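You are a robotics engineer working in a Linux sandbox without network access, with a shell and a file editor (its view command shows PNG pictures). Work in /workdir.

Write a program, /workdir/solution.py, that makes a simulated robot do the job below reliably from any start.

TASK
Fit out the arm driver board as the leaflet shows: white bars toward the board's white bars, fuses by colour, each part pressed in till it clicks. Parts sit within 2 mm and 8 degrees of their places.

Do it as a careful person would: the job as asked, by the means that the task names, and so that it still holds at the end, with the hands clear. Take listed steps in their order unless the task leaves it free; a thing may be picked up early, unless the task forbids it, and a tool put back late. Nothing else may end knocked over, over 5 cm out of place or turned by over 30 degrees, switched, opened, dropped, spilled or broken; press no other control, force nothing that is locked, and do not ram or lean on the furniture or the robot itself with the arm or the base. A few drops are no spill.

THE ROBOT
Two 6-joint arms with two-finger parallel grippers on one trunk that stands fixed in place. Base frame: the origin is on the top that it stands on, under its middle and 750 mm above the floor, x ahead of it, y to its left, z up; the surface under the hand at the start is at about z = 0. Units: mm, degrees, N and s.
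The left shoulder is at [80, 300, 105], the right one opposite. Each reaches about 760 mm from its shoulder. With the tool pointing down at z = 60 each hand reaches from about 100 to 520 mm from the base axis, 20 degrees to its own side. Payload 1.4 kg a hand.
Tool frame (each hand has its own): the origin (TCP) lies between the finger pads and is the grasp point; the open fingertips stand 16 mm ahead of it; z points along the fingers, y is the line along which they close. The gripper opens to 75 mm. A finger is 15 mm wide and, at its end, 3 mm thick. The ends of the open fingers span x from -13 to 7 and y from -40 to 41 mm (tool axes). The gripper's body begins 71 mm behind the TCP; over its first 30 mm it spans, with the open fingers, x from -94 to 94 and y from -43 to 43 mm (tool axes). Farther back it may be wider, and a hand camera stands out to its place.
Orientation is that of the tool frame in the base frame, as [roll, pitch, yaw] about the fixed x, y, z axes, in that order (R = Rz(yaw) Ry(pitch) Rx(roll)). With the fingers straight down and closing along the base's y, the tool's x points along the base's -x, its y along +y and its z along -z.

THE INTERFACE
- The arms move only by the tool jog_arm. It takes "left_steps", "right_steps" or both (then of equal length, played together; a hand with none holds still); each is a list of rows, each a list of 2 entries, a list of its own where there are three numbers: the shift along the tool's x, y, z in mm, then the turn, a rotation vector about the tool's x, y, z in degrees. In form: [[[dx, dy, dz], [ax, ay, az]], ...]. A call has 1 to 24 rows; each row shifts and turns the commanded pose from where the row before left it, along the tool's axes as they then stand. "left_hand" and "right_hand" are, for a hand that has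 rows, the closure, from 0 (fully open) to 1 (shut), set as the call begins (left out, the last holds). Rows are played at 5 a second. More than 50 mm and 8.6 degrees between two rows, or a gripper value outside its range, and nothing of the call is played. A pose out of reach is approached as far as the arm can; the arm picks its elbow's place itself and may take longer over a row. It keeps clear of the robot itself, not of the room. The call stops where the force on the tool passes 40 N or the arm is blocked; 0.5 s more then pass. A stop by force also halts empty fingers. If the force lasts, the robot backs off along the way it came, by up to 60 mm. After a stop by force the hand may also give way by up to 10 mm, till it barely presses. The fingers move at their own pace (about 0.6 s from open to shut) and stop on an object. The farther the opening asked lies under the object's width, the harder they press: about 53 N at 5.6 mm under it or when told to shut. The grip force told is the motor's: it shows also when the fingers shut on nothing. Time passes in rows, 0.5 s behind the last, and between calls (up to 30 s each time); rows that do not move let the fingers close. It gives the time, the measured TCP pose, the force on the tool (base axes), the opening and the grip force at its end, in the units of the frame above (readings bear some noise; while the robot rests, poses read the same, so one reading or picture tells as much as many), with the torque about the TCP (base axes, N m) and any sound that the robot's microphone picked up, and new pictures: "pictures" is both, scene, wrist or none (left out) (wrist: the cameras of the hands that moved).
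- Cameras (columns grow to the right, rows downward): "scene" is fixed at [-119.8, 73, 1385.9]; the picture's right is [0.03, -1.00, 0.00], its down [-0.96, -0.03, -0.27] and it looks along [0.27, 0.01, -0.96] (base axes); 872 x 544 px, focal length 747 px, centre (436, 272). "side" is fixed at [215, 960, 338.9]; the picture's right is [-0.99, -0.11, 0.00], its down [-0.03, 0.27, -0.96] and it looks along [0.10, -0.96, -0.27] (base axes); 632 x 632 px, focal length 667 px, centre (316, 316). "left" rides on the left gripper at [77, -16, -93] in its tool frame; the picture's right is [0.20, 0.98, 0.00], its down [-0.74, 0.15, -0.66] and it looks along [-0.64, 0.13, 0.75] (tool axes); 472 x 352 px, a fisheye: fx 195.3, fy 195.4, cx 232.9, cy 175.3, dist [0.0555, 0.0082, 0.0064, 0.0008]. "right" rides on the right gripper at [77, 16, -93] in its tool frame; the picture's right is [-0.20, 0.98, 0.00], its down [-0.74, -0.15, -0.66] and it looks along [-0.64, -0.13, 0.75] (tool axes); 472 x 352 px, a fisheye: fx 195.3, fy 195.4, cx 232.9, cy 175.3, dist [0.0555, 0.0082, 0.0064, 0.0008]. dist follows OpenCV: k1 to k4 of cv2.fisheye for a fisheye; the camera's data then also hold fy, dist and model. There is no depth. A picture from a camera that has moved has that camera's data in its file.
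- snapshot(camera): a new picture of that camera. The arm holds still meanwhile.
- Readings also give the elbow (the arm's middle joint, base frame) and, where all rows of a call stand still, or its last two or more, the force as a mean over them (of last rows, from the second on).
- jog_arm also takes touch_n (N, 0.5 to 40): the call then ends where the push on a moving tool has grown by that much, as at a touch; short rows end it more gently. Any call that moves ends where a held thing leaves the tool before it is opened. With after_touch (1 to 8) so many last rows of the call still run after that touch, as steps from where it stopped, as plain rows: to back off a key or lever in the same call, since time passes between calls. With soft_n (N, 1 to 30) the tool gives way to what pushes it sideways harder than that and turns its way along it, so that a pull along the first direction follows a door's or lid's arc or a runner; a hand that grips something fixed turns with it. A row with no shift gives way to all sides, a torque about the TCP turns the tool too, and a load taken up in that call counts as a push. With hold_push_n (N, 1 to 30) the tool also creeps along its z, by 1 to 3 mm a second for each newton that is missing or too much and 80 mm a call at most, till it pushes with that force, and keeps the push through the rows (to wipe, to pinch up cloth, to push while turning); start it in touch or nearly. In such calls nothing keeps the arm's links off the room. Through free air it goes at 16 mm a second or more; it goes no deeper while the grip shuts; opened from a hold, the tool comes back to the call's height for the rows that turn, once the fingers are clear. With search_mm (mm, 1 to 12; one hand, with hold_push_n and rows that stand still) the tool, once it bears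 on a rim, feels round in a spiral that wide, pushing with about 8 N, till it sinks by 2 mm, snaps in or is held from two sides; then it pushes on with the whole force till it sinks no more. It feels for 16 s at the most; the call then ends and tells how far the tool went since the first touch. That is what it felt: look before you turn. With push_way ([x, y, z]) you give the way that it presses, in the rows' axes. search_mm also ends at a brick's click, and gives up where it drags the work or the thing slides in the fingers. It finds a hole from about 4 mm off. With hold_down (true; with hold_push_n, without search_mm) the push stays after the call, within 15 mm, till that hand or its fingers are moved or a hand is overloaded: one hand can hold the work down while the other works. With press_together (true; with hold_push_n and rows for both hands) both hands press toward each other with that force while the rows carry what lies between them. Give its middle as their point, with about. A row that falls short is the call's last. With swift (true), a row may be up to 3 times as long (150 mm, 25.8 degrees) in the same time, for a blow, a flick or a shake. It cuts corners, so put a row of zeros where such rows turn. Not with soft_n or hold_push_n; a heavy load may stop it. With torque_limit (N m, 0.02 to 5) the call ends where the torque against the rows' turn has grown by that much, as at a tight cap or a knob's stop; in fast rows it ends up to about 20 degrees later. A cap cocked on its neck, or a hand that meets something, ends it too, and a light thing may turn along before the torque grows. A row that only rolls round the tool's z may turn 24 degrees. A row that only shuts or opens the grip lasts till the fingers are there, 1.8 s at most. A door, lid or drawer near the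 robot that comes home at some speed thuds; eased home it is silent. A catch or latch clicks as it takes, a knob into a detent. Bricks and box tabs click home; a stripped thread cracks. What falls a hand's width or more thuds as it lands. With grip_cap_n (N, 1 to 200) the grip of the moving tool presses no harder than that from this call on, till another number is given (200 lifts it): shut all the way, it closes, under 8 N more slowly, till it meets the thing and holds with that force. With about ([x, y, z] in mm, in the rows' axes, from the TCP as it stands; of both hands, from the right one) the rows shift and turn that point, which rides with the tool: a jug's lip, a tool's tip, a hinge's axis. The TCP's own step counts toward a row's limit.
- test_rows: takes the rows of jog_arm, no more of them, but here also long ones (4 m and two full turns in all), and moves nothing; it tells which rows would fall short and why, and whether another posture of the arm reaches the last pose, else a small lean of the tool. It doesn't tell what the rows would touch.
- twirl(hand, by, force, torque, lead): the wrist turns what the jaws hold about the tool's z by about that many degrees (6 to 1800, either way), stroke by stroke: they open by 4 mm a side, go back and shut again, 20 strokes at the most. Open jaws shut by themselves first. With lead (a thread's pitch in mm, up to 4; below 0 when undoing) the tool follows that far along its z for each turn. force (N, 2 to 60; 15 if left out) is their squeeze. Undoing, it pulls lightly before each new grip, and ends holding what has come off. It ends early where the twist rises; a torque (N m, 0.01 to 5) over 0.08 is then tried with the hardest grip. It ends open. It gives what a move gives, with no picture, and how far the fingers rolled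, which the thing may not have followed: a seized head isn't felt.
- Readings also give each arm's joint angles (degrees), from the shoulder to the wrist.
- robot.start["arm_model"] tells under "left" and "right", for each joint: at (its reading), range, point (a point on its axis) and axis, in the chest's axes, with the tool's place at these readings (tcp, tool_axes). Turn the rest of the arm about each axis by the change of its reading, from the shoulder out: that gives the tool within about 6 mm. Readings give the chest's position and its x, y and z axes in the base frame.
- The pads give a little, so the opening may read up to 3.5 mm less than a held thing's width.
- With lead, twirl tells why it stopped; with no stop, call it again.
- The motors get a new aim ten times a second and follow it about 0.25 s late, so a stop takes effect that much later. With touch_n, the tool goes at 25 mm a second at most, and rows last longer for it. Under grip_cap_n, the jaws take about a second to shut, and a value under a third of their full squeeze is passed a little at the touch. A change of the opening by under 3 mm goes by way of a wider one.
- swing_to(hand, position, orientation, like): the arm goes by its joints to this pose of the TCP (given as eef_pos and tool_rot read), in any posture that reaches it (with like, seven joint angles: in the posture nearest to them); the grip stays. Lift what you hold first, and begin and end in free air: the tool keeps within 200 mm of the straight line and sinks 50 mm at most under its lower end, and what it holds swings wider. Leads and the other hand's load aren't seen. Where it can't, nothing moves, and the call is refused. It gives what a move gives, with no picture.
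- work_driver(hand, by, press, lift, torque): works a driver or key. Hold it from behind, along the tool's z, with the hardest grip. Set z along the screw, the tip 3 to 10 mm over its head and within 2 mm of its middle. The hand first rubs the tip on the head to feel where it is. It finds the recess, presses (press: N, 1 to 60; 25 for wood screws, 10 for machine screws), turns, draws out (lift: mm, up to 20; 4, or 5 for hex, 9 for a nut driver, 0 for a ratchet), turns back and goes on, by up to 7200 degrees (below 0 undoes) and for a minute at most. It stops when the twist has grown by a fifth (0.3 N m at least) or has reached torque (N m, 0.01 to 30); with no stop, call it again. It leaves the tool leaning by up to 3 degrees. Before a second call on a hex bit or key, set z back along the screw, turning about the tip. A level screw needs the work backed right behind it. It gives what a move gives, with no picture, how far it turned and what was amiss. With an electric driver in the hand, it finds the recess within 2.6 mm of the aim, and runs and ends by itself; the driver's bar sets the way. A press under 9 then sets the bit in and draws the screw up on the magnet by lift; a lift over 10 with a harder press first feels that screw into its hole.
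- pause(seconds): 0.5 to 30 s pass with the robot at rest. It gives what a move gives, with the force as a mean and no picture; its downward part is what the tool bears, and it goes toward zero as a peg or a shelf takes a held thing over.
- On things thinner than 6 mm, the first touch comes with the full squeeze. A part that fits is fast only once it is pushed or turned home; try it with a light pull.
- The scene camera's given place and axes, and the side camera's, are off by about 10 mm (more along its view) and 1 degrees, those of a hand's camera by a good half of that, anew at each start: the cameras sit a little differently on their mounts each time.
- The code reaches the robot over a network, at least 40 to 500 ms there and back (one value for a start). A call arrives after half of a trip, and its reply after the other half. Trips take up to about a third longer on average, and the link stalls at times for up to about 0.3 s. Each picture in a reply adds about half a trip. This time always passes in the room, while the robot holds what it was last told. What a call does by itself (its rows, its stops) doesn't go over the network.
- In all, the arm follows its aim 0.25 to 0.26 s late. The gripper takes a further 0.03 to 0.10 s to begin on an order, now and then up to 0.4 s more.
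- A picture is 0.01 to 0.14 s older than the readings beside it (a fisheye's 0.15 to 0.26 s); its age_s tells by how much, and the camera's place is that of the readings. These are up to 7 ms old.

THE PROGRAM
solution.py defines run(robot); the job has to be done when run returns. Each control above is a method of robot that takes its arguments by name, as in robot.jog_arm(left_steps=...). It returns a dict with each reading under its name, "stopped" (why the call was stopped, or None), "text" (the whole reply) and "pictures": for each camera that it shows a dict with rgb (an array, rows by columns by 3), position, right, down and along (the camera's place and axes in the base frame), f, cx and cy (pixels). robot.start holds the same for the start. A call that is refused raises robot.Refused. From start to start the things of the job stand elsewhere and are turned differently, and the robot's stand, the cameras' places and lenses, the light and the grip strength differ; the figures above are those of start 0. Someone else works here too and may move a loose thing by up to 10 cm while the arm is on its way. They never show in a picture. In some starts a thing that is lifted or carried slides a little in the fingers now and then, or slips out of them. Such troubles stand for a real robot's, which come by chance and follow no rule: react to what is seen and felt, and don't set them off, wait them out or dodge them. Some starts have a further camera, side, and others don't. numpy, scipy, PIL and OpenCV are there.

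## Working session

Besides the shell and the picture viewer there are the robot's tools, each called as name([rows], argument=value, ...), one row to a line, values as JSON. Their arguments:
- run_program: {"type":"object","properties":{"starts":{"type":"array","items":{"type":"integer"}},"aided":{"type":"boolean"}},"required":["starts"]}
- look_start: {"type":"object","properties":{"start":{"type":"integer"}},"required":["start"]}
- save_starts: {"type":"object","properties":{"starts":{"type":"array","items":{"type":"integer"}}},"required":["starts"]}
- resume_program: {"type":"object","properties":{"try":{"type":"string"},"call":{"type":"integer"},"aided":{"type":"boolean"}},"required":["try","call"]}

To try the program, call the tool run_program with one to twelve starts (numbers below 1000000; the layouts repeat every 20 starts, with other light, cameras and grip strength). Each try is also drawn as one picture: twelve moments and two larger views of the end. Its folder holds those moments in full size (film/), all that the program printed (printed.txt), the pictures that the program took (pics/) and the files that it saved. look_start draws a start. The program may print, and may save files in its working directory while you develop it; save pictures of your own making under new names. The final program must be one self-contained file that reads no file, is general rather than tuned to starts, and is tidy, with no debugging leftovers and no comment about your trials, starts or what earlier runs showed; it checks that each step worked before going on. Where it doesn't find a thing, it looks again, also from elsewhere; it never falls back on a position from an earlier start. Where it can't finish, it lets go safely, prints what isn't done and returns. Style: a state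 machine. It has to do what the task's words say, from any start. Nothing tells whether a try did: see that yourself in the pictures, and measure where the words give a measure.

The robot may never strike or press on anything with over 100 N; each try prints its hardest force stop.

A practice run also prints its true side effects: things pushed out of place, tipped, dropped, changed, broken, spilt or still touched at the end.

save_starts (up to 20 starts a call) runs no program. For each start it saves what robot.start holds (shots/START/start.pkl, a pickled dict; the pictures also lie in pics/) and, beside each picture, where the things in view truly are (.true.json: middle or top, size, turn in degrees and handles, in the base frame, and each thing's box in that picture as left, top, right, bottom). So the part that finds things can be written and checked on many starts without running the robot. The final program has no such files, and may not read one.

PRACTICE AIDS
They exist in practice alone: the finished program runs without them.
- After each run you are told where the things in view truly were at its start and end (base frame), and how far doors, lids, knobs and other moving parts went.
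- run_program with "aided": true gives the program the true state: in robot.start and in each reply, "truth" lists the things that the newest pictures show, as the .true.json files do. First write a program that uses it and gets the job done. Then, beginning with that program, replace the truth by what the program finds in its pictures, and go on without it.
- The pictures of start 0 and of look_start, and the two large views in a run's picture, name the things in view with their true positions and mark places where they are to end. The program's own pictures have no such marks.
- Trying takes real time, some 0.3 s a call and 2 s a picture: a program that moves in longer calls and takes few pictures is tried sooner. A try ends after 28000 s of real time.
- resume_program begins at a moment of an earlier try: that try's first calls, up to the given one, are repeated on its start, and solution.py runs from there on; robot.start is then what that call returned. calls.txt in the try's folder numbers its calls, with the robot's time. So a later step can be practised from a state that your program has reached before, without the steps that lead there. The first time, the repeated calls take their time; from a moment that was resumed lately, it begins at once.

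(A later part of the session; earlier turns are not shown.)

```bash
cd /workdir; cat src/j_job.py
```

```text
# -------------------------------------------------------------------- the job

class Job:
    """The state machine.  Each state is a method that returns the next state, or None at the end."""

    PATIENCE = 40    # setbacks for each seat
    SECONDS = 12000  # for the whole job
    EASED_GRIPS = (35,), (28, 18)  # in N: at a first press, and for a part that has stayed jammed
    SLIPS = exp6([(x, 0, z, 0, turn * DEG, 0) for x, z, turn in ((0, 0, 0), (0, 4, 0), (4, 1, 0), (-4, 3, 0),
                                                                  (4, -4, 0), (0, 1, 12), (0, 1, -12))])

    def __init__(self, robot):
        self.calibration = Calibration({side: given_mount(robot.start, side) for side in SIDES})
        self.world, self.mover = World(self.calibration), Mover(robot, self.calibration)
        self.planner, self.arms, self.ear = Planner(self.mover, self.world), self.mover.arms, self.mover.ear
        self.troubles = Stopped, Blocked, robot.Refused, ValueError, cv2.error
        self.kind = self.part = self.plan = self.board = self.target = self.last_seen = self.disputed = None
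        self.holder = self.held = self.width = self.watcher = None
        self.parked, self.setbacks, self.failed, self.missed, self.doubtful = set(), Counter(), [], [], []
        self.tries = self.jams = self.reviews = self.stuck = 0
        self.grasped_air = False

    def run(self):
        state = self.survey
        while state:
            if self.setbacks[self.kind] > 4 * self.PATIENCE or self.arms[0].reply["time_s"] > self.SECONDS:
                state = self.abandon
            state = self.step(state)
        missing = [seat.kind.name for seat in self.world.seats if not (seat.taken and seat.clicked)]
        print("Not fitted: " + ", ".join(missing) if missing else "All parts are fitted.")

    def step(self, state):
        try:
            return state()
        except self.troubles as trouble:
            self.setback(f"{state.__name__}: {trouble}")
            return self.recover

    # ---- helpers

    def setback(self, reason, weight=1):
        print(f"{self.kind.name if self.kind else 'table'}: {reason}")
        self.setbacks[self.kind] += weight
        self.stuck += weight

    def given_up(self, kind):
        return self.setbacks[kind] > self.PATIENCE * (np.sqrt(len(kind.seats)) if kind else 1)

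    def survey_terrain(self, without=None):
        self.mover.terrain = self.world.terrain(without)

    def park(self, arm):
        if arm.side not in self.parked:
            out = 1 if arm.side == "left" else -1
            self.mover.travel(arm, arm.joints(tool_pose((250, 480 * out, 170), 45 * out * DEG, -20 * DEG))[0])
            self.parked.add(arm.side)

    def use(self, arm):
        """Gets the other arm out of the way."""
        self.watcher = None
        self.parked.discard(arm.side)
        self.park(self.mover.other(arm))

    def nearest_arm(self, point):
        return min(self.arms, key=lambda arm: np.linalg.norm(point - ARM_FOOT[arm.side]) + 100 * (arm.side in self.parked))

    def cover(self, arm, points, count, distances=(200, 380)):
        """Takes pictures that together show the points well."""
        self.use(arm)
        seen, views = np.zeros(len(points)), []
        for _ in range(count):
            q, cameras = self.mover.vantages(arm, points, distances, 5000)
            gain = (np.exp(-2 * seen) * (1 - np.exp(-2 * self.mover.sharpness(arm, cameras, points) ** 2))).sum(1)
            views.append(self.mover.look_from_best(arm, q, gain / gain.max(), 10))
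            seen += self.mover.sharpness(arm, views[-1].T, points) ** 2
            self.world.register(views[-1])
        return views

    def study_board(self, arm, views, count):
        """Looks at the board from postures unlike those so far."""
        self.use(arm)
        for _ in range(count):
            points = apply(self.world.place(self.world.board), grid((-80, 81), (-60, 61), 40, 15).reshape(-1, 3))
            q, cameras = self.mover.vantages(arm, points.mean(0)[None], (150, 330))
            known = [view.q for view in views if view.side == arm.side] + [arm.q]
            novelty = np.linalg.norm(q[:, None] - known, axis=2).min(1)
            sharpness = np.minimum(self.mover.sharpness(arm, cameras, points), 0.9).mean(1)
            views.append(self.mover.look_from_best(arm, q, sharpness + 0.4 * np.minimum(novelty, 1.2)))
            self.world.register(views[-1])

    def look_at(self, point, radius, views, side=(0, 0, 1), square=0.75):
        """Adds a near view of what lies around a point, from a new direction that is fairly square to a side."""
        arm, ring = self.nearest_arm(point), point + radius * sphere(12) * (1, 1, 0.4)
        self.use(arm)
        q, cameras = self.mover.vantages(arm, point[None], (90, 230), 6000)
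        eyes = cameras[:, :3, 3]
        distance = np.linalg.norm(eyes - point, axis=1)
        ways = (eyes - point) / distance[:, None]
        shown = (self.mover.sharpness(arm, cameras, ring) > 0).mean(1) + self.mover.terrain.in_sight(point, eyes)
        scores = 2 * shown + np.minimum(130 / distance, 1) + 2 * np.minimum(ways @ side, square)
        if views:
            known = np.array([(view.T[:3, 3] - point) / np.linalg.norm(view.T[:3, 3] - point) for view in views])
            scores += np.minimum(np.linalg.norm(ways[:, None] - known, axis=-1).min(1), 0.7)
        view = self.mover.look_from_best(arm, q, scores, 12)
        self.world.register(view)
        views = views + [view.hide(*view.fingers, 4)]
        self.world.refresh(views)
        return views

    def look_closely(self, point, radius):
        """Takes two steep, near pictures from different sides of what lies around a point."""
        return self.look_at(point, radius, self.look_at(point, radius, [], square=0.92))

    def carry(self, arm, held):
        """Notes which arm has the part, and the part's pose in its tool's frame."""
        for each in self.arms:
            each.load = apply(held, self.kind.corners) if each is arm else np.zeros((0, 3))
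        self.holder, self.held = arm, held

    def in_hand(self, slack=1):
        """The hold on the part as it is now."""
        return Hold(self.holder, Grasp(inv(self.held), self.width, slack=slack), self.width, 0)

    def slipped(self):
        """Whether the part is no longer held as it was when the plan was made."""
        distance, angle = gap_between(inv(self.plan.put.grasp.T), self.held)
        return distance > 4 or angle > 6 * DEG or self.holder.gap < self.width - 3.2

    def grip(self, hold, T):
        """Shuts the fingers on the part at T.  Returns its pose in the tool's frame, or None if they missed."""
        arm, grasp = hold.arm, hold.grasp
        error, self.grasped_air = log6(inv(arm.T) @ T @ grasp.T), False
        self.dev("at", arm.T, T @ grasp.T) #DEV
        if np.linalg.norm(error[:3]) > 4.5:
            self.setback("the fingers did not get to their place")
        else:
            arm.stay(5, gap=0)
            self.dev("grip", "gap %.1f of %.1f" % (arm.gap, grasp.width)) #DEV
            if -3.2 < arm.gap - grasp.width < 1.8:
                return exp6(error * (1, 0, 1, 0, 1, 0)) @ inv(grasp.T)
            self.grasped_air = arm.gap < 0.6
            self.setback(f"the fingers stopped at {arm.gap:.1f} mm, not at {grasp.width:.1f} mm")
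        self.leave(arm, hold.gap)
        return None

    def lift(self, **options):
        return self.holder.slide(UP @ self.holder.T, free=False, **options)

    def leave(self, arm, gap):
        """Opens the fingers and draws them back.  Returns the view from there."""
        arm.stay(3, gap=gap)
        return arm.slide(arm.T @ BACK, free=False, still=2, pictures="wrist")

    def see_held(self, view, doubt=1.0, scenery=(), others=(), check=False):
        """Measures the part's pose in the hand.  It may have slid, but stays flat against the pads."""
        tool, pads, views = view.fingers[1], shift(z=10), [view, *others]

        def fitted(held, mm, degrees):
            return fit(views, self.kind.model, tool @ held, carried_spread(inv(pads) @ held, mm, degrees),
                       ((2, 3), (1, 6)), [view.fingers, *scenery], stiffness=2, wobble=[0] + [0.25] * len(others))

        found = fitted(self.held, doubt * np.array([0.4, 0.2, 0.4]), doubt * np.array([0.4, 1, 0.4]))
        slid = max((fitted(pads @ slip @ inv(pads) @ self.held, (3, 0.4, 3), (0.7, 8, 0.7)) for slip in self.SLIPS),
                   key=lambda each: each.explained)
        self.dev("held", found, tool @ self.held, slid) #DEV
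        surely = slid.explained > 1.1 * found.explained + (10 if others else 45)
        self.carry(self.holder, inv(tool) @ (slid if surely else found).T)
        if check and self.holder.gap > 0.6:
            self.check_turn(views, tool @ self.held, [view.fingers, *scenery])

    def check_turn(self, views, T, scenery):
        """Sets the hold right if views of the part at T show it to be another way round.  Tells whether they do."""
        turn = self.kind.mistake(views, T, scenery, self.held[1, :3])
        if turn is not None:
            self.setback("it is held another way round", 0.5)
            self.carry(self.holder, self.held @ turn)
        return turn is not None

    def see_board(self, view, T):
        """Measures the board's pose past the fingers and the part at T.  Returns the fit, or None."""
        found = self.world.board.match(view.hide(*view.fingers, 4).hide(self.kind.model, T, 4), self.board, 0.05)
        self.dev("board", found, self.board) #DEV
        if found:
            self.board = found.T
        return found

    def watch(self, arm, T):
        """The watcher's view of a part at T, if there is one, with its camera set right by the board."""
        if not self.watcher:
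            return []
        view = self.watcher.stay(1, pictures="wrist")
        view = view.hide(*view.fingers, 4).hide(Model(hand_solids(arm.side, arm.gap)[-2:]), arm.T, 4)
        return self.world.pinned(view, view.hide(Model(finger_solids(arm.gap)), arm.T, 5).hide(self.kind.model, T, 5), self.board)

    def see_both(self, view, watched=True):
        """Measures the board and the part over it; False if the board is not there any more."""
        before, T = self.board, view.fingers[1] @ self.held
        if not self.see_board(view, T) or gap_between(before @ self.plan.goal, self.board @ self.plan.goal)[0] > 8:
            return False
        others = self.watch(self.holder, T) if watched else []
        self.see_held(view, 2.5 if others else 0.7, [(self.world.board.model, self.board)], others, watched)
        self.dev("offset", self.offset() / spread(1, 1)) #DEV
        return True

    def see_offered(self, view, T, across, along):
        """Measures the pose of the part in the other hand; it is within some mm of T across and along the sight.

        One picture tells little of the distance, so a part that shows farther along the fingers counts as farther off.
        """
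        giver, sight = self.holder, pose(turns([self.kind.middle(T) - view.T[:3, 3]], 1)[0])
        view, start = view.hide(palm_model(giver.gap), T @ inv(self.held), 6), T
        sigma = carried_spread(sight @ pose(T[:3, :3]) @ shift(*-self.kind.centre), (across, across, along), 1.2)
        for levels in (((3, 3), (2, 4)), ((2, 2), (1, 6))):
            fingers = Model(finger_solids(giver.gap)), T @ inv(self.held)
            found = fit([view], self.kind.model, start, sigma, levels, [view.fingers, fingers], stiffness=2)
            T = found.T
        self.dev("offered", found, start) #DEV
        return self.farther(view, T, max((self.kind.middle(T) - self.kind.middle(start)) @ view.fingers[1][:3, 2], 0))

    def farther(self, view, T, mm):
        """The part's pose T, moved away along the camera's sight."""
        way = self.kind.middle(T) - view.T[:3, 3]
        return shift(*way * mm / np.linalg.norm(way)) @ T

    def offset(self):
        """Of the part in hand from its seat."""
        return log6(inv(self.board @ self.plan.goal) @ self.holder.T @ self.held)

    def over_seat(self, height, x=0.0, y=0.0):
        """The tool's pose with the part's pins at a height over their socket."""
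        return self.board @ self.plan.goal @ shift(x, y, self.kind.travel + height) @ inv(self.held)

    def aim(self):
        """Where to set the pins: at the offset that is likeliest to fit, given those that did not."""
        offsets = grid((-3, 3.1), (-3, 3.1), 0.3).reshape(-1, 3)[:, :2]

        def fits(others):
            return np.exp(-(np.linalg.norm(offsets[:, None] - np.reshape(others, (-1, 2)), axis=-1) / 1.3) ** 3)

        belief = np.exp(-(offsets ** 2).sum(1) / 2) * (1 - 0.7 * fits(self.missed)).prod(1)
        return offsets[(fits(offsets) @ belief).argmax()]

    def free_seats(self):
        return [seat for seat in self.world.seats if seat.kind is self.kind and not seat.taken]

    # ---- states: finding things

    def survey(self):
        """Finds the board, the trays, the leaflet and the parts, and calibrates the arms by them."""
        world, views, self.stuck = self.world, [], 0
        self.survey_terrain()
        for arm, out in zip(self.arms, (1, -1)):
            if arm.gap < arm.OPEN - 2:
                self.park(arm)
                arm.stay(3, gap=arm.OPEN)
            points = grid((90, 600), (-40, 640), 35, 10).reshape(-1, 3) * (1, out, 1)
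            views += self.cover(arm, points[np.linalg.norm(points - ARM_FOOT[arm.side], axis=1) > 70], 7)
            if not arm.measured:
                arm.find_fingers(views[-7:])
                arm.note_lens()
        for landmark in (world.board, *world.trays):
            if world.place(landmark) is None and (T := world.guess(landmark, views)) is not None:
                views += self.cover(self.nearest_arm(T[:3, 3]), apply(T, landmark.keys), 2)
        if not world.complete():
            self.setback("the board or a tray was not found", 8)
            return self.finish if self.given_up(self.kind) else self.survey
        world.refresh(views)
        leaflet = find_leaflet([view.hide(*view.fingers, 8) for view in views])
        world.leaflet = world.leaflet if leaflet is None else leaflet
        self.survey_terrain()
        for arm in self.arms[::-1]:
            self.study_board(arm, views, 3)
        world.refresh(views)
        world.spot_parts([view.hide(*view.fingers, 8) for view in views], (70, 620), np.add(world.sides(), (-80, 80)))
        return self.choose

    def choose(self):
        """Takes a part of the first step of the leaflet that is not done."""
        if self.doubtful:
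            return self.inspect
        kinds = [seat.kind for seat in self.world.seats if not seat.taken and not self.given_up(seat.kind)]
        if not kinds:
            return self.review
        self.kind = min(kinds, key=lambda kind: (kind.step, self.setbacks[kind] // 8))
        parts = [part for part in self.world.parts if part.kind is self.kind]
< truncated lines 288-379 >
...survey_terrain()
        self.use(arm)
        view = self.mover.travel(arm, arm.joints(part.T @ hold.grasp.T @ BACK)[0], gap=hold.gap, still=3, pictures="wrist")
        scenery = [*self.world.scenery(part), view.fingers]
        found = fit([view], kind.model, part.T, carried_spread(pose(part.T[:3, :3]), (2.5, 2.5, 0.7), (1, 1, 2.5)),
                    ((2, 4), (1, 6)), scenery, stiffness=2)
        self.dev("hover", found, part.T) #DEV
        settled = self.disputed is not None and np.linalg.norm(self.disputed - part.middle) < 5
        if found.hidden:
            return self.pick
        self.disputed = part.middle
        if found.support < 0.35 or found.merit < 300 or gap_between(part.T, found.T)[0] > 7:
            if settled:
                return self.pick
            self.setback("it seems to have moved")
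            return self.locate
        part.T = found.T
        turn = None if settled else kind.mistake([view], part.T, scenery)
        if turn is None:
            return self.pick
        self.setback("it lies another way round", 0.5)
        part.T = part.T @ turn
        return self.decide

    def pick(self):
        """Takes the part and lifts it."""
        part, hold, arm = self.part, self.plan.pick, self.plan.pick.arm
        part.misses, self.failed, self.disputed, self.tries = part.misses + 1, self.failed + [hold], None, 0
        target = part.T @ hold.grasp.T
        on_floor = self.mover.terrain.height(apply(target, finger_points(hold.grasp.width))).min() < 1.5
        arm.slide(target @ shift(z=-18))
        arm.halt_over(target, 5)
        arm.settle(target, (0, 0, TIP), 0.4 + 0.08 * (hold.gap - hold.grasp.width), 3.5 * on_floor)
        held = self.grip(hold, part.T)
        if held is None:
            return self.locate
        self.world.parts.remove(part)
        self.carry(arm, held)
        self.width = hold.grasp.width
        self.survey_terrain()
        self.ear.clicked = False
        self.see_held(self.lift(still=2, pictures="wrist"), 3, check=True)
        return self.route

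    def route(self):
        """Chooses what to do with the part as it is held now."""
        if self.holder.gap < 0.6:
            return self.lose
        self.survey_terrain()
        if self.holder.gap < self.width - 3.2 or self.tries > 10 or self.given_up(self.kind):
            self.setback("it cannot go on as it is held", 2)
            return self.let_go
        self.plan = self.planner.plan(self.kind, self.part.T, [self.in_hand()], self.free_seats())
        self.dev("plan", self.plan) #DEV
        if not self.plan:
            self.setback("no way to its seat as it is held", 2)
            return self.let_go
        if self.plan.station is not None:
            return self.hand_over
        return self.insert if self.plan.seat else self.set_down

    def hand_over(self):
        """One hand holds the part out, and the other takes it."""
        giver, hold = self.holder, self.plan.put
        taker, play = hold.arm, hold.grasp.width + 9
        self.use(giver)
        view = self.mover.travel(giver, giver.joints(self.plan.station @ inv(self.held))[0], still=2, pictures="wrist")
        self.see_held(view, check=True)
        distance, angle = gap_between(inv(self.plan.pick.grasp.T), self.held)
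        if distance > 4 or angle > 6 * DEG or giver.gap < self.width - 3.2:
            self.setback("it has slid in the fingers", 0.5)
            return self.route
        self.parked.clear()
        T = giver.T @ self.held
        view = self.mover.travel(taker, taker.over(T @ hold.grasp.T, 70), gap=play, still=3, pictures="wrist")
        T = self.see_offered(view, T, 3, 0.7)
        offering = T @ inv(self.held)
        if self.check_turn([view.hide(palm_model(giver.gap), offering, 6)], T,
                           [view.fingers, (Model(finger_solids(giver.gap)), offering)]):
            return self.route
        for reach in (0, 6):
            view = taker.halt_over(T @ hold.grasp.T, 26, still=2, pictures="wrist")
            T = self.see_offered(view, self.farther(view, T, reach), 1.2, 0.4)
            taker.settle(T @ hold.grasp.T, (0, 0, TIP), 0.5)
            held = self.grip(hold, T)
            if not self.grasped_air:
                break
        if held is None:
            self.tries += 4
            taker.halt_over(T @ hold.grasp.T, 80)
            return self.route
        self.carry(taker, held)
        self.width, opening, self.tries = hold.grasp.width, self.width + 9, 0
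        giver.stay(3, gap=opening)
        giver.slide(giver.T @ shift(z=-70), free=False)
        self.see_held(taker.stay(1, pictures="wrist"), 3, check=True)
        return self.route

    def set_down(self):
        """Puts the part down on free ground."""
        arm, goal = self.holder, self.plan.goal
        self.use(arm)
        self.see_held(self.mover.travel(arm, arm.joints(UP @ goal @ inv(self.held))[0], still=2, pictures="wrist"))
        if arm.gap < 0.6:
            return self.lose
        arm.halt_over(goal @ inv(self.held), 5)
        arm.settle(goal @ inv(self.held), self.held[:3, 3], 3, 1.5)
        self.part = Part(self.kind, goal, self.part.score)
        self.world.parts.append(self.part)
        self.carry(None, None)
        self.leave(arm, self.plan.put.gap)
        return self.locate

    def let_go(self):
        """Puts the part down wherever that can be done."""
        self.plan = self.planner.anywhere(self.kind, self.in_hand())
        return self.set_down

    def lose(self):
        """Notes that the part has fallen."""
        self.setback("it slipped out of the fingers")
        self.world.dropped.add(self.kind)
        self.last_seen = self.holder.T[:3, 3]
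        self.carry(None, None)
        return self.survey if self.last_seen[2] > 250 else self.search

    # ---- states: fitting a part

    def insert(self):
        """Carries the part over its seat and measures both."""
        arm, world = self.holder, self.world
        self.use(arm)
        self.board = expected = world.place(world.board)
        view = self.mover.travel(arm, arm.joints(self.over_seat(30))[0], still=2, pictures="wrist")
        found = self.see_board(view, view.fingers[1] @ self.held)
        if not found:
            return self.find_board
        self.board = world.learn(world.board, view, found)
        self.see_held(view, 1, [(world.board.model, self.board)])
        self.missed = []
        distance, angle = gap_between(expected @ self.plan.goal, self.board @ self.plan.goal)
        if distance < 8 and angle < 5 * DEG and not self.slipped():
            return self.post_watcher
        self.setback("the board or the part has shifted", 0.5)
        return self.route

    def post_watcher(self):
        """Brings the free hand to where its camera shows the part and its seat from another side."""
        watcher, tool = self.mover.other(self.holder), self.over_seat(3)
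        self.survey_terrain()
        q, scores = self.planner.lookouts(self.holder, tool, apply(tool @ self.held, self.kind.corners))
        self.parked.discard(watcher.side)
        self.watcher = watcher
        if not self.mover.go_to_best(watcher, q[scores > 0.15], scores[scores > 0.15], 14):
            self.use(self.holder)
        self.dev("lookout", "%d, best %.2f, at %s" % (len(q), scores.max(initial=0), (watcher.T @ watcher.mount)[:3, 3] - tool[:3, 3])) #DEV
        return self.approach

    def approach(self):
        """Brings the pins to just over their socket."""
        self.holder.halt_over(self.over_seat(0), 7, still=2, pictures="wrist")
        return self.align

    def align(self):
        """Measures the part against its socket, and sets the wrist so that the pins will meet their slots."""
        arm, board = self.holder, self.board
        self.tries += 1
        steady, error = self.see_both(arm.view()), self.offset()
        aside, rise = np.linalg.norm(error[:2]), error[2] - self.kind.travel
        self.jams = self.jams + 1 if rise < -1.5 and aside < 2.3 + 0.3 * self.tries else 0
        if self.jams:
            self.board = board
            return self.unjam
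        if not steady or self.slipped() or self.tries > 10:
            self.setback("it has to be held otherwise" if steady else "the board has moved", 0.5 if steady else 1)
            self.lift()
            return self.route
        if aside > 6 or not -1 < rise < 16 or np.linalg.norm(error[3:5]) > 4 * DEG:
            arm.slide(shift(z=max(18 - rise, 4)) @ arm.T, free=False)
            return self.approach
        if rise < 4:
            arm.lower((rise - 7) / arm.lever(arm.T))
        self.target = self.over_seat(0, *self.aim())
        arm.trim(self.target, self.held[:3, 3], 0.45)
        return self.press

    def press(self):
        """Presses the part in.

        If it has entered its socket without a click, it is pressed harder; then the grip eases so that it can right itself.
        """
        arm, board, pins, down = self.holder, self.board, self.held[:3, 3], -self.board[:3, 2]
        self.dev("aim", "%s left %s" % (self.aim(), (arm.miss(self.target, pins) * (0, 0, 0, 240, 170, 57))[3:])) #DEV
        view, entered = arm.lower(arm.miss(self.target, pins)[1], pins, 22 * down, pictures="wrist"), self.jams > 0
        self.dev("push", "offset %s force %s" % (self.offset() / spread(1, 1), arm.reply[arm.side + "_force"])) #DEV
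        if not self.ear.clicked and self.see_both(view, watched=False):
            error = self.offset()
            self.missed.append(error[:2])
            entered |= error[2] < self.kind.travel - 1.3 and np.linalg.norm(error[:2]) < 2
        if entered and not self.ear.clicked:
            arm.press_on(pins, 8 * down)
            self.dev("more", "offset %s force %s" % (self.offset() / spread(1, 1), arm.reply[arm.side + "_force"])) #DEV
            arm.ease_grip(self.EASED_GRIPS[self.jams])
        self.board = board
        arm.lower(0)
        if self.ear.clicked:
            return self.release
        self.setback("it did not click", 0.5)
        arm.lower((self.offset()[2] - self.kind.travel - 8) / arm.lever(arm.T), pictures="wrist")
        return self.release if self.ear.clicked else self.align

    def unjam(self):
        """The part has stayed in its socket as the hand rose, so a lift would take the board along."""
        self.setback("it is jammed in its socket")
        self.target = self.over_seat(0)
        if self.jams < len(self.EASED_GRIPS):
            return self.press
        self.holder.lower(self.holder.miss(self.over_seat(-3), self.held[:3, 3])[1])
        return self.release

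    def release(self):
        """Lets go of the part and checks that it stays in its seat."""
        arm, seat, world = self.holder, self.plan.seat, self.world
        self.carry(None, None)
        self.failed, self.doubtful, self.stuck = [], [seat], 0
        world.mark(seat, True)
        seat.clicked = self.ear.clicked
        view = self.leave(arm, self.plan.put.gap)
        if not self.ear.clicked:
            return self.press_home
        view = view.hide(*view.fingers, 3)
        views = world.pinned(view, view, self.board) + self.watch(arm, self.board @ seat.T)
        if world.shows_fitted(views, self.board, seat):
            self.doubtful = []
        return self.choose

    def press_home(self):
        """Presses with the shut fingertips on top of a part that stands in its socket and has not clicked."""
        arm, seat, kind = self.plan.put.arm, self.plan.seat, self.kind
        top = apply(self.board @ self.plan.goal, [(*kind.core[:2], kind.corners[:, 2].max() + 2)])[0]
        tool = pose(arm.T[:3, :3], top) @ shift(z=-TIP)
        self.use(arm)
        arm.slide(tool @ BACK, gap=0, still=3)
        for newtons in (20, 28):
            if not self.ear.clicked:
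                arm.halt_over(tool, 7)
                arm.settle(tool, (0, 0, TIP), 0.7, newtons)
                arm.lower(-10 / arm.lever(arm.T))
        seat.clicked = self.ear.clicked
        arm.slide(tool @ BACK, free=False)
        return self.choose

    def inspect(self):
        """Takes a close look at a seat that is in doubt.  If its part is not right, that counts as a loose one."""
        seat, world = self.doubtful.pop(), self.world
        self.survey_terrain()
        for _ in range(2):
            self.last_seen = seat.kind.middle(world.place(world.board) @ seat.T)
            views = self.look_closely(self.last_seen, 60)
            board = world.place(world.board)
            views = [pinned for view in views for pinned in world.pinned(view, view, board)]
            if not views or world.shows_fitted(views, board, seat):
                return self.choose
        self.kind = seat.kind
        self.setback("it is not in its seat", 3)
        world.mark(seat, False)
        world.dropped.add(seat.kind)
        return self.search

    def recover(self):
        """Frees the hands after a stop, and goes on with whatever is in hand."""
        for arm in sorted(self.arms, key=lambda arm: (arm is self.holder, -arm.T[2, 3])):
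            if arm.adrift:
                arm.resync()
            if arm is self.holder and self.ear.clicked and self.plan and self.plan.seat:
                return self.release
            at_work = arm.T[2, 3] < 65 or gap_between(*(each.T for each in self.arms))[0] < 80
            with contextlib.suppress(Stopped):
                if at_work and arm is self.holder:
                    self.lift()
                elif at_work and arm is not self.watcher:
                    self.leave(arm, min(arm.gap + 6, arm.OPEN))
            self.mover.ease(arm)
        if self.holder:
            return self.route
        return self.choose if self.world.complete() else self.survey

    # ---- states: the end

    def review(self):
        """Looks over all the seats once more."""
        world = self.world
        if self.reviews == 2:
            return self.finish
        self.reviews += 1
        self.survey_terrain()
        views = self.look_closely(world.place(world.board)[:3, 3] + (0, 0, 30), 105)
        board = world.place(world.board)
        views = [pinned for view in views for pinned in world.pinned(view, view, board)]
        self.doubtful = [seat for seat in world.seats if seat.taken and not world.shows_fitted(views, board, seat)]
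        return self.inspect if self.doubtful else self.finish

    def finish(self):
        """Takes both hands clear."""
        self.survey_terrain()
        for arm in sorted(self.arms, key=lambda arm: -arm.T[2, 3]):
            self.park(arm)

    def abandon(self):
        """Puts down what is held and takes the hands clear, as far as that can be done."""
        with contextlib.suppress(*self.troubles):
            if self.holder:
                self.let_go()
                self.set_down()
        with contextlib.suppress(*self.troubles):
            self.finish()


def run(robot):
    Job(robot).run()
```

```bash
cd /workdir; sed -n 284,382p src/j_job.py
```

```text
        if not kinds:
            return self.review
        self.kind = min(kinds, key=lambda kind: (kind.step, self.setbacks[kind] // 8))
        parts = [part for part in self.world.parts if part.kind is self.kind]
        if not parts:
            self.setback("none is in sight", 5)
            return self.survey
        self.part = min(parts, key=lambda part: (part.misses, -part.score))
        return self.locate

    def locate(self):
        """Measures the part and its neighbours from near."""
        world, part = self.world, self.part
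        if self.given_up(self.kind):
            return self.choose
        if self.stuck > 14 or not world.complete():
            return self.survey
        self.survey_terrain()
        views = self.look_closely(part.middle, part.kind.radius + 8)
        poses = world.measure(part, views, self.mover.terrain)
        for top in [T[:3, 2] for T in poses[:2]] or [(0, 0, 1)]:
            if len(poses) != 1:
                views = self.look_at(part.middle, part.kind.radius + 8, views, top)
                poses = world.measure(part, views, self.mover.terrain)
        if not poses:
            self.setback("it is not where it was")
            world.parts.remove(part)
            self.last_seen = part.middle
            return self.search
        for other in world.near(part.middle, 110):
            if other is not part and not world.measure(other, views, self.mover.terrain):
                if np.linalg.norm(other.middle - part.middle) < 0.8 * (other.kind.radius + part.kind.radius):
                    world.parts.remove(other)
        return self.decide

    def search(self):
        """Looks all over the table around the place where the part was last."""
        world, (x, y) = self.world, self.last_seen[:2, None] + (-135, 135)
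        self.survey_terrain()
        views = self.cover(self.nearest_arm(self.last_seen), grid(x, y, 20, 10).reshape(-1, 3), 4, (160, 300))
        world.refresh(views)
        world.spot_parts([view.hide(*view.fingers, 5) for view in views], x, y)
        return self.survey if self.kind in world.dropped and world.wanted(self.kind) > 0 else self.choose

    def find_board(self):
        """Looks for the board from higher up, with the part in hand."""
        self.setback("the board is not where it was")
        points = apply(self.world.place(self.world.board), grid((-170, 171), (-150, 151), 30, 15).reshape(-1, 3))
        self.cover(self.holder, points, 2, (240, 380))
        return self.route

    # ---- states: moving a part

    def decide(self):
        """Chooses a grasp on the part.  If none leads to its seat, the part is first tipped or dragged."""
        part, planner = self.part, self.planner
        self.survey_terrain(part)
        picks = planner.picks(part.kind.grasps, part.T)
        if not picks and part.misses < 2:
            picks = planner.picks([replace(grasp, slack=1) for grasp in part.kind.grasps], part.T)
        if not picks or part.misses > (3 if part.kind.keyed else max(3.5 - picks[0].cost, 0)):
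            return self.drag
        for pick in picks:
            pick.cost += sum(pick.arm is other.arm and pick.grasp.T[:3, 1] @ other.grasp.T[:3, 1] > 0.9
                             for other in self.failed)
        self.plan = planner.plan(part.kind, part.T, sorted(picks, key=lambda pick: pick.cost), self.free_seats())
        if not self.plan:
            self.setback("no way to its seat as it lies", 2)
            pick = min(picks, key=lambda pick: pick.cost - 4 * min(lean_of(part.T @ pick.grasp.T), 0.55))
            self.plan = planner.anywhere(part.kind, pick)
        self.dev("plan", self.plan) #DEV
        return self.hover

    def drag(self):
        """Draws the part a little way with the shut fingertips on its top."""
        part, tip = self.part, (0, 0, TIP)
        self.setback("it cannot be taken where it lies", 2)
        part.misses = 0
        arm, start, way = self.planner.drag(part)
        self.survey_terrain()
        self.use(arm)
        self.mover.travel(arm, arm.joints(start @ BACK)[0], gap=0, still=3)
        arm.slide(start @ shift(z=-18))
        arm.halt_over(start, 5)
        arm.settle(start, tip, 1, 3)
        arm.slide(shift(*way) @ arm.T, 4, free=False, still=2, lead=arm.give(arm.q, tip, way / 16 - (0, 0, 3)))
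        arm.lower(-10 / arm.lever(arm.T))
        arm.slide(UP @ arm.T, free=False)
        part.T, part.exact = shift(*way / 2) @ part.T, False
        return self.locate

    def hover(self):
        """Checks from just over the part that it still lies as it was seen."""
        part, hold = self.part, self.plan.pick
        arm, kind = hold.arm, part.kind
        self.survey_terrain()
        self.use(arm)
        view = self.mover.travel(arm, arm.joints(part.T @ hold.grasp.T @ BACK)[0], gap=hold.gap, still=3, pictures="wrist")
        scenery = [*self.world.scenery(part), view.fingers]
```

```bash
cd /workdir; cat src/i_plan.py
```

```text
# ------------------------------------------------------------------- planning

BACK, UP = shift(z=-45), shift(z=34)


def lean_of(T):
    """How far a tool is from pointing straight down."""
    return np.arccos(np.clip(-T[..., 2, 2], -1, 1))


@dataclass
class Hold:
    """An arm's grasp on a part at some place, and an opening of the fingers that has room there."""
    arm: Arm
    grasp: Grasp
    gap: float
    cost: float


@dataclass
class Plan:
    """A part is picked and brought to a goal: its seat, by way of a handover if there is a station, or a free place."""
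    cost: float
    pick: Hold
    put: Hold
    goal: np.ndarray
    seat: Seat = None
    station: np.ndarray = None


def hand_solids(side, gap):
    y = -16 if side == "left" else 16
    return finger_solids(gap) + [box("finger", (-94, 14), (-48, 48), (-135, -62)),
                                 box("finger", (60, 110), (y - 21, y + 21), (-135, -78))]


def distance_to(solids, points):
    """From points to convex solids; never more than the true distance."""
    return np.min([(points @ planes[:, :3].T + planes[:, 3]).max(1) for planes in solids], 0)


def hidden_by(solids, points, eyes):
    """For each eye and each point: whether one of some convex solids stands between them."""
    rays, hidden = eyes[:, None] - points, False
    for planes in solids:
        slopes = rays @ planes[:, :3].T + 1e-9
        levels = -(points @ planes[:, :3].T + planes[:, 3]) / slopes
        hidden = hidden | (np.where(slopes < 0, levels, 0).max(-1) < np.where(slopes > 0, levels, 1).min(-1))
    return hidden


class Planner:
    """Chooses grasps, and the way by which a part gets to its seat."""

    HANDOVER, SET_DOWN = 3.0, 2.5

    def __init__(self, mover, world):
        self.mover, self.world, self.random, self.hands = mover, world, mover.random, {}

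    def holds(self, arm, grasps, T, inserting=False):
        """Those of the grasps with which an arm can take or leave a part at T."""
        terrain, holds = self.mover.terrain, []
        for grasp in grasps:
            tool = T @ grasp.T
            if lean_of(tool) > ((33 if inserting else 48) + 8 * grasp.slack) * DEG:
                continue
            (q, *_), margins = arm.joints(np.array([tool, tool @ BACK, UP @ tool]))
            margin = (margins + grasp.slack * np.array([0.02, 0.07, 0.07])).min()
            if margin < 0.05 or terrain.arm_room(arm_balls(arm.side, q, grasp.width + 9)) < 6 - 4 * grasp.slack:
                continue
            halt = arm.tool(q - SHOULDER * 4 / arm.lever(tool))
            way = shift(z=1.5) @ np.array([tool, halt, tool @ shift(z=-8), tool @ shift(z=-20), shift(z=12) @ tool])
            options = []
            for play, cost in ((7, 0), (4.5, 0.4)) if inserting else ((12, 0), (8, 0.2), (5, 0.8)):
                points = np.vstack([self.mover.points(arm, grasp.width + play), finger_points(grasp.width)])
                beside, above = (room.min() for room in terrain.room(way, points))
                if min(beside + 0.2, above + 0.4) > -1.2 * grasp.slack:
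                    options.append((cost + 0.4 * max(3 - beside, 0), grasp.width + play))
            if options:
                cost, gap = min(options)
                cost += grasp.cost + (1 + 2 * inserting) * 2 * lean_of(tool) ** 2 + 5 * max(0.25 - margin, 0)
                holds.append(Hold(arm, grasp, gap, cost))
        return sorted(holds, key=lambda hold: hold.cost)

    def picks(self, grasps, T):
        return sorted((hold for arm in self.mover.arms for hold in self.holds(arm, grasps, T)), key=lambda hold: hold.cost)

    def seatings(self, seats, grasps):
        """Every way to stand at one of the seats with a part in hand: (seat, the part's pose, hold)."""
        board, options = self.world.place(self.world.board), []
        for seat, arm in itertools.product(seats, self.mover.arms):
            for T in [seat.T] if seat.kind.keyed else [seat.T, seat.T @ flat_pose(0, 0, np.pi)]:
                options += [(seat, T, hold) for hold in self.holds(arm, grasps, board @ T, True)]
        return options

    def hand(self, side, gap):
        if (side, gap) not in self.hands:
            self.hands[side, gap] = [hull_planes(corners) for _, corners in hand_solids(side, gap)]
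        return self.hands[side, gap]

    def hands_apart(self, giver, taker):
        """The room between two hands at one part, as one comes and the other goes."""
        rooms = []
        for a, b in ((giver, taker), (taker, giver)):
            points = np.vstack([self.mover.points(b.arm, b.grasp.width + 9), finger_points(b.grasp.width)])
            points = apply(inv(a.grasp.T) @ b.grasp.T, np.vstack([points, points - (0, 0, 12)]))
            need = 0.04 * np.linalg.norm(points - (0, 0, TIP), axis=1)
            rooms += [(distance_to(self.hand(a.arm.side, a.grasp.width + play), points) - need).min() for play in (0, 9)]
        return min(rooms)

    def station(self, giver, taker):
        """A pose in free air at which the taker's shoulder alone brings its fingers straight onto the part, or None."""
        count, mover, draw = 3000 + 6000 * giver.grasp.slack, self.mover, self.random.uniform
        spots = draw((150, -230, 90), (440, 230, 270 if giver.grasp.T[:3, 2] @ taker.grasp.T[:3, 2] > -0.1 else 400), (count, 3))
        out = spots - ARM_FOOT[taker.arm.side]
        bearing = np.arctan2(out[:, 1], out[:, 0])
        pitch = -np.arctan2(out[:, 2] - 105, np.hypot(out[:, 0], out[:, 1]) - 20) + draw(-5, 5, count) * DEG
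        tools = tool_pose(spots, bearing, pitch, draw(-5, 5, count) * DEG) @ pose(rot(2, draw(-2, 2, count)))
        stations = tools[taker.arm.lever(tools) > 200] @ inv(taker.grasp.T)
        for hold in (giver, taker):
            stations = stations[inverse(hold.arm.side, stations @ hold.grasp.T)[1] > 0.08]
        if not len(stations):
            return None
        balls, scores = [], np.ones(len(stations))
        for hold in (giver, taker):
            tools = stations @ hold.grasp.T
            away = tools @ shift(z=-70) if hold is giver else hold.arm.tool(hold.arm.over(tools, 80))
            q, margins = hold.arm.joints(np.array([tools, away]))
            room = np.min([mover.room(hold.arm, each, hold.grasp.width, True) for each in q], 0)
            scores = np.min([scores, *margins, room / 70], 0)
            balls.append(arm_balls(hold.arm.side, q[0], hold.grasp.width + 9))
        for a, b in (balls, balls[::-1]):
            scores = np.min([scores, room_between(a, b, ARM_BALLS) / 70, (room_between(a, b, LINK_BALLS) - 18) / 70], 0)
        return stations[scores.argmax()] if scores.max() > 0.07 - 0.02 * giver.grasp.slack else None

    def lookouts(self, holder, tool, points):
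        """Joint readings, with scores, from which the free hand sees points past the holder's hand at a pose.

        They leave that hand room to go down, up and back.  A thin part is best seen from its broad side.
        """
        mover, middle = self.mover, points.mean(0)
        watcher = mover.other(holder)
        q, cameras = mover.vantages(watcher, middle[None], (110, 330), 24000)
        low = holder.joints(tool)[0]
        pressing = low + holder.give(low, (0, 0, TIP), np.array([0, 0, -40]))
        for posture in (pressing, low, *holder.joints(np.array([UP @ tool, tool @ BACK]))[0]):
            balls = arm_balls(holder.side, posture, holder.gap + 7)
            clear = np.concatenate([room_between(arm_balls(watcher.side, batch, watcher.gap), balls)
                                    for batch in np.array_split(q, 10)]) > 25 + mover.SHY
            q, cameras = q[clear], cameras[clear]
        eyes, hand = cameras[:, :3, 3], self.hand(holder.side, round(holder.gap))

        def seen(targets):
            free = ~hidden_by(hand, apply(inv(tool), targets), apply(inv(tool), eyes))
            return (free * mover.sharpness(watcher, cameras, targets)).mean(1)

        board = apply(self.world.place(self.world.board), grid((-75, 76), (-50, 51), 50, 20).reshape(-1, 3))
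        ways, own = (way / np.linalg.norm(way, axis=-1, keepdims=True)
                     for way in (eyes - middle, (tool @ holder.mount)[:3, 3] - middle))
        across = np.linalg.norm(np.cross(ways, own), axis=1) * mover.terrain.in_sight(middle, eyes)
        broadside = np.minimum(abs(ways @ tool[:3, 1]) + holder.gap / 25, 1)
        return q, 3 * across * broadside * seen(points) * np.sqrt(np.minimum(seen(board), 0.4) / 0.4)

    def to_seat(self, picks, seatings, limit=np.inf):
        """The cheapest plan, under a limit, that leads from one of the picks to one of the seatings."""
        plans = []
        for pick, (seat, goal, put) in itertools.product(picks, seatings):
            if pick.arm is put.arm:
                if pick.grasp is put.grasp:
                    plans.append(Plan(pick.cost + put.cost, pick, put, goal, seat))
            elif -0.6 < pick.grasp.T[:3, 2] @ put.grasp.T[:3, 2] < 0.3 and not put.grasp.slack:
                plans.append(Plan(pick.cost + put.cost + self.HANDOVER, pick, put, goal, seat))
        best, rooms, failures = None, {}, 0
        for plan in sorted(plans, key=lambda plan: plan.cost):
            if plan.cost >= limit or len(rooms) > 400 or failures > 40:
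                break
            if plan.pick.arm is not plan.put.arm:
                pair = id(plan.pick), id(plan.put.grasp)
                if pair in rooms:
                    continue
                rooms[pair] = self.hands_apart(plan.pick, plan.put)
                plan.cost += 1.5 * max(3 - rooms[pair], 0)
                if rooms[pair] < 1.4 - 0.6 * plan.pick.grasp.slack or plan.cost >= limit:
                    continue
                plan.station = self.station(plan.pick, plan.put)
                if plan.station is None:
                    failures += 1
                    continue
            best, limit = plan, plan.cost
        return best

    def free_places(self, kind, rotations, count=1500):
        """Random poses on free ground, with a part turned about the vertical from one of the rotations."""
        terrain = self.mover.terrain
        spots = self.random.uniform((140, -380, 0), (470, 380, 0), (count, 3))
        spots[:, 2] = terrain.floor[terrain.cells(spots)]
        spots = spots[(terrain.distance(spots) - kind.radius > 10) & (spots[:, 2] < 10)]
        yaws = self.random.uniform(-np.pi, np.pi, len(spots))
        places = kind.looks.lying(rot(2, yaws) @ self.random.choice(rotations, len(spots)), spots)
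        return places[np.argsort(abs(spots[:, 1]) + abs(spots[:, 0] - 260) + self.random.uniform(0, 250, len(spots)))]

    def anywhere(self, kind, hold):
        """A plan to put down a part that is held, as nearly as can be the way it usually lies.

        If the fingertips would meet the ground first, it is let go just over the ground.
        """
        tools = tool_pose((0, 0, 0), 0, *self.random.uniform((-46, -35), (46, 35), (400, 2)).T * DEG)
        tilts = tools[:, :3, :3] @ hold.grasp.T[:3, :3].T
        tilts = tilts[np.argsort(-(tilts[:, 2] @ np.transpose(kind.ups)).max(1))]
        choices = (turns(kind.ups, 1), (0, 3, 6)), (tilts[:30], (0, 3)), (tilts[:100], (0, 4)), (tilts, (0, 7, 14))
        for rotations, rises in choices:
            for rise in rises:
                for place in shift(z=rise) @ self.free_places(kind, rotations)[:100]:
                    for put in self.holds(hold.arm, [hold.grasp], place):
                        if put.cost - hold.grasp.cost < 2:
                            return Plan(put.cost, hold, put, place)
        raise Blocked("no place to put it down")

    def drag(self, part):
        """An arm, a pose of its shut fingertips on a part, and a shift that takes the part toward free ground."""
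        count, terrain, draw = 400, self.mover.terrain, self.random.uniform
        heights, (x, y, _) = apply(part.T, part.kind.corners)[:, 2], apply(part.T, [part.kind.core])[0]
        starts = tool_pose((x, y, heights.max()), *draw((-180, -30, -20), (180, 30, 20), (count, 3)).T * DEG) @ shift(z=-TIP)
        ways, options = rot(2, draw(-np.pi, np.pi, count))[..., 0] * 24, []
        foot = x, y, heights.min() + 2
        gains = np.mean([np.minimum(terrain.distance(foot + share * ways), 30) for share in (0.3, 0.6, 1)], 0)
        for arm in self.mover.arms:
            tools = np.array([starts @ BACK, starts, pose(p=ways) @ starts])
            q, margins = arm.joints(tools)
            for i in np.flatnonzero(margins.min(0) > 0.06):
                own = terrain.arm_room(arm_balls(arm.side, q[:, i], 0))
                if own.min() > 4 and terrain.room(tools[:, i], self.mover.points(arm, 0))[0].min() > -0.6:
                    options.append((gains[i] + 0.1 * min(own[2], 40) - 8 * lean_of(starts[i]), arm, starts[i], ways[i]))
        if not options:
            raise Blocked("no way to get at it")
        return max(options, key=lambda option: option[0])[1:]

    def by_set_down(self, kind, T, picks, seatings, limit):
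        """The cheapest plan that first moves a part to a place from which it can go to a seat."""
        rotations, best, tried = list(turns(kind.ups, 1)), None, 0
        if (np.dot(kind.ups, T[2, :3]) < np.cos(45 * DEG)).all():
            rotations.append(T[:3, :3])
        for place in self.free_places(kind, rotations):
            moves = [(pick.cost + put.cost + self.SET_DOWN, pick, put) for pick in picks[:12]
                     for put in self.holds(pick.arm, [pick.grasp], place)]
            if moves:
                cost, pick, put = min(moves, key=lambda move: move[0])
                onward = self.to_seat(self.picks(kind.grasps, place), seatings, limit - cost)
                if onward:
                    best = Plan(cost + onward.cost, pick, put, place)
                    limit = best.cost
                tried += 1
                if tried >= (14 if best else 40):
                    break
        return best

    def plan(self, kind, T, picks, seats):
        """The cheapest plan for a part at T that begins with one of the picks, or None."""
        seatings = self.seatings(seats, kind.grasps + [pick.grasp for pick in picks if pick.grasp.slack])
        direct = self.to_seat(picks, seatings)
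        limit = direct.cost if direct else np.inf
        least = self.SET_DOWN + 1 + self.HANDOVER * (T[2, 2] < 0.7)
        if picks and seatings and limit > least + picks[0].cost + min(hold.cost for *_, hold in seatings):
            return self.by_set_down(kind, T, picks, seatings, limit) or direct
        return direct
```

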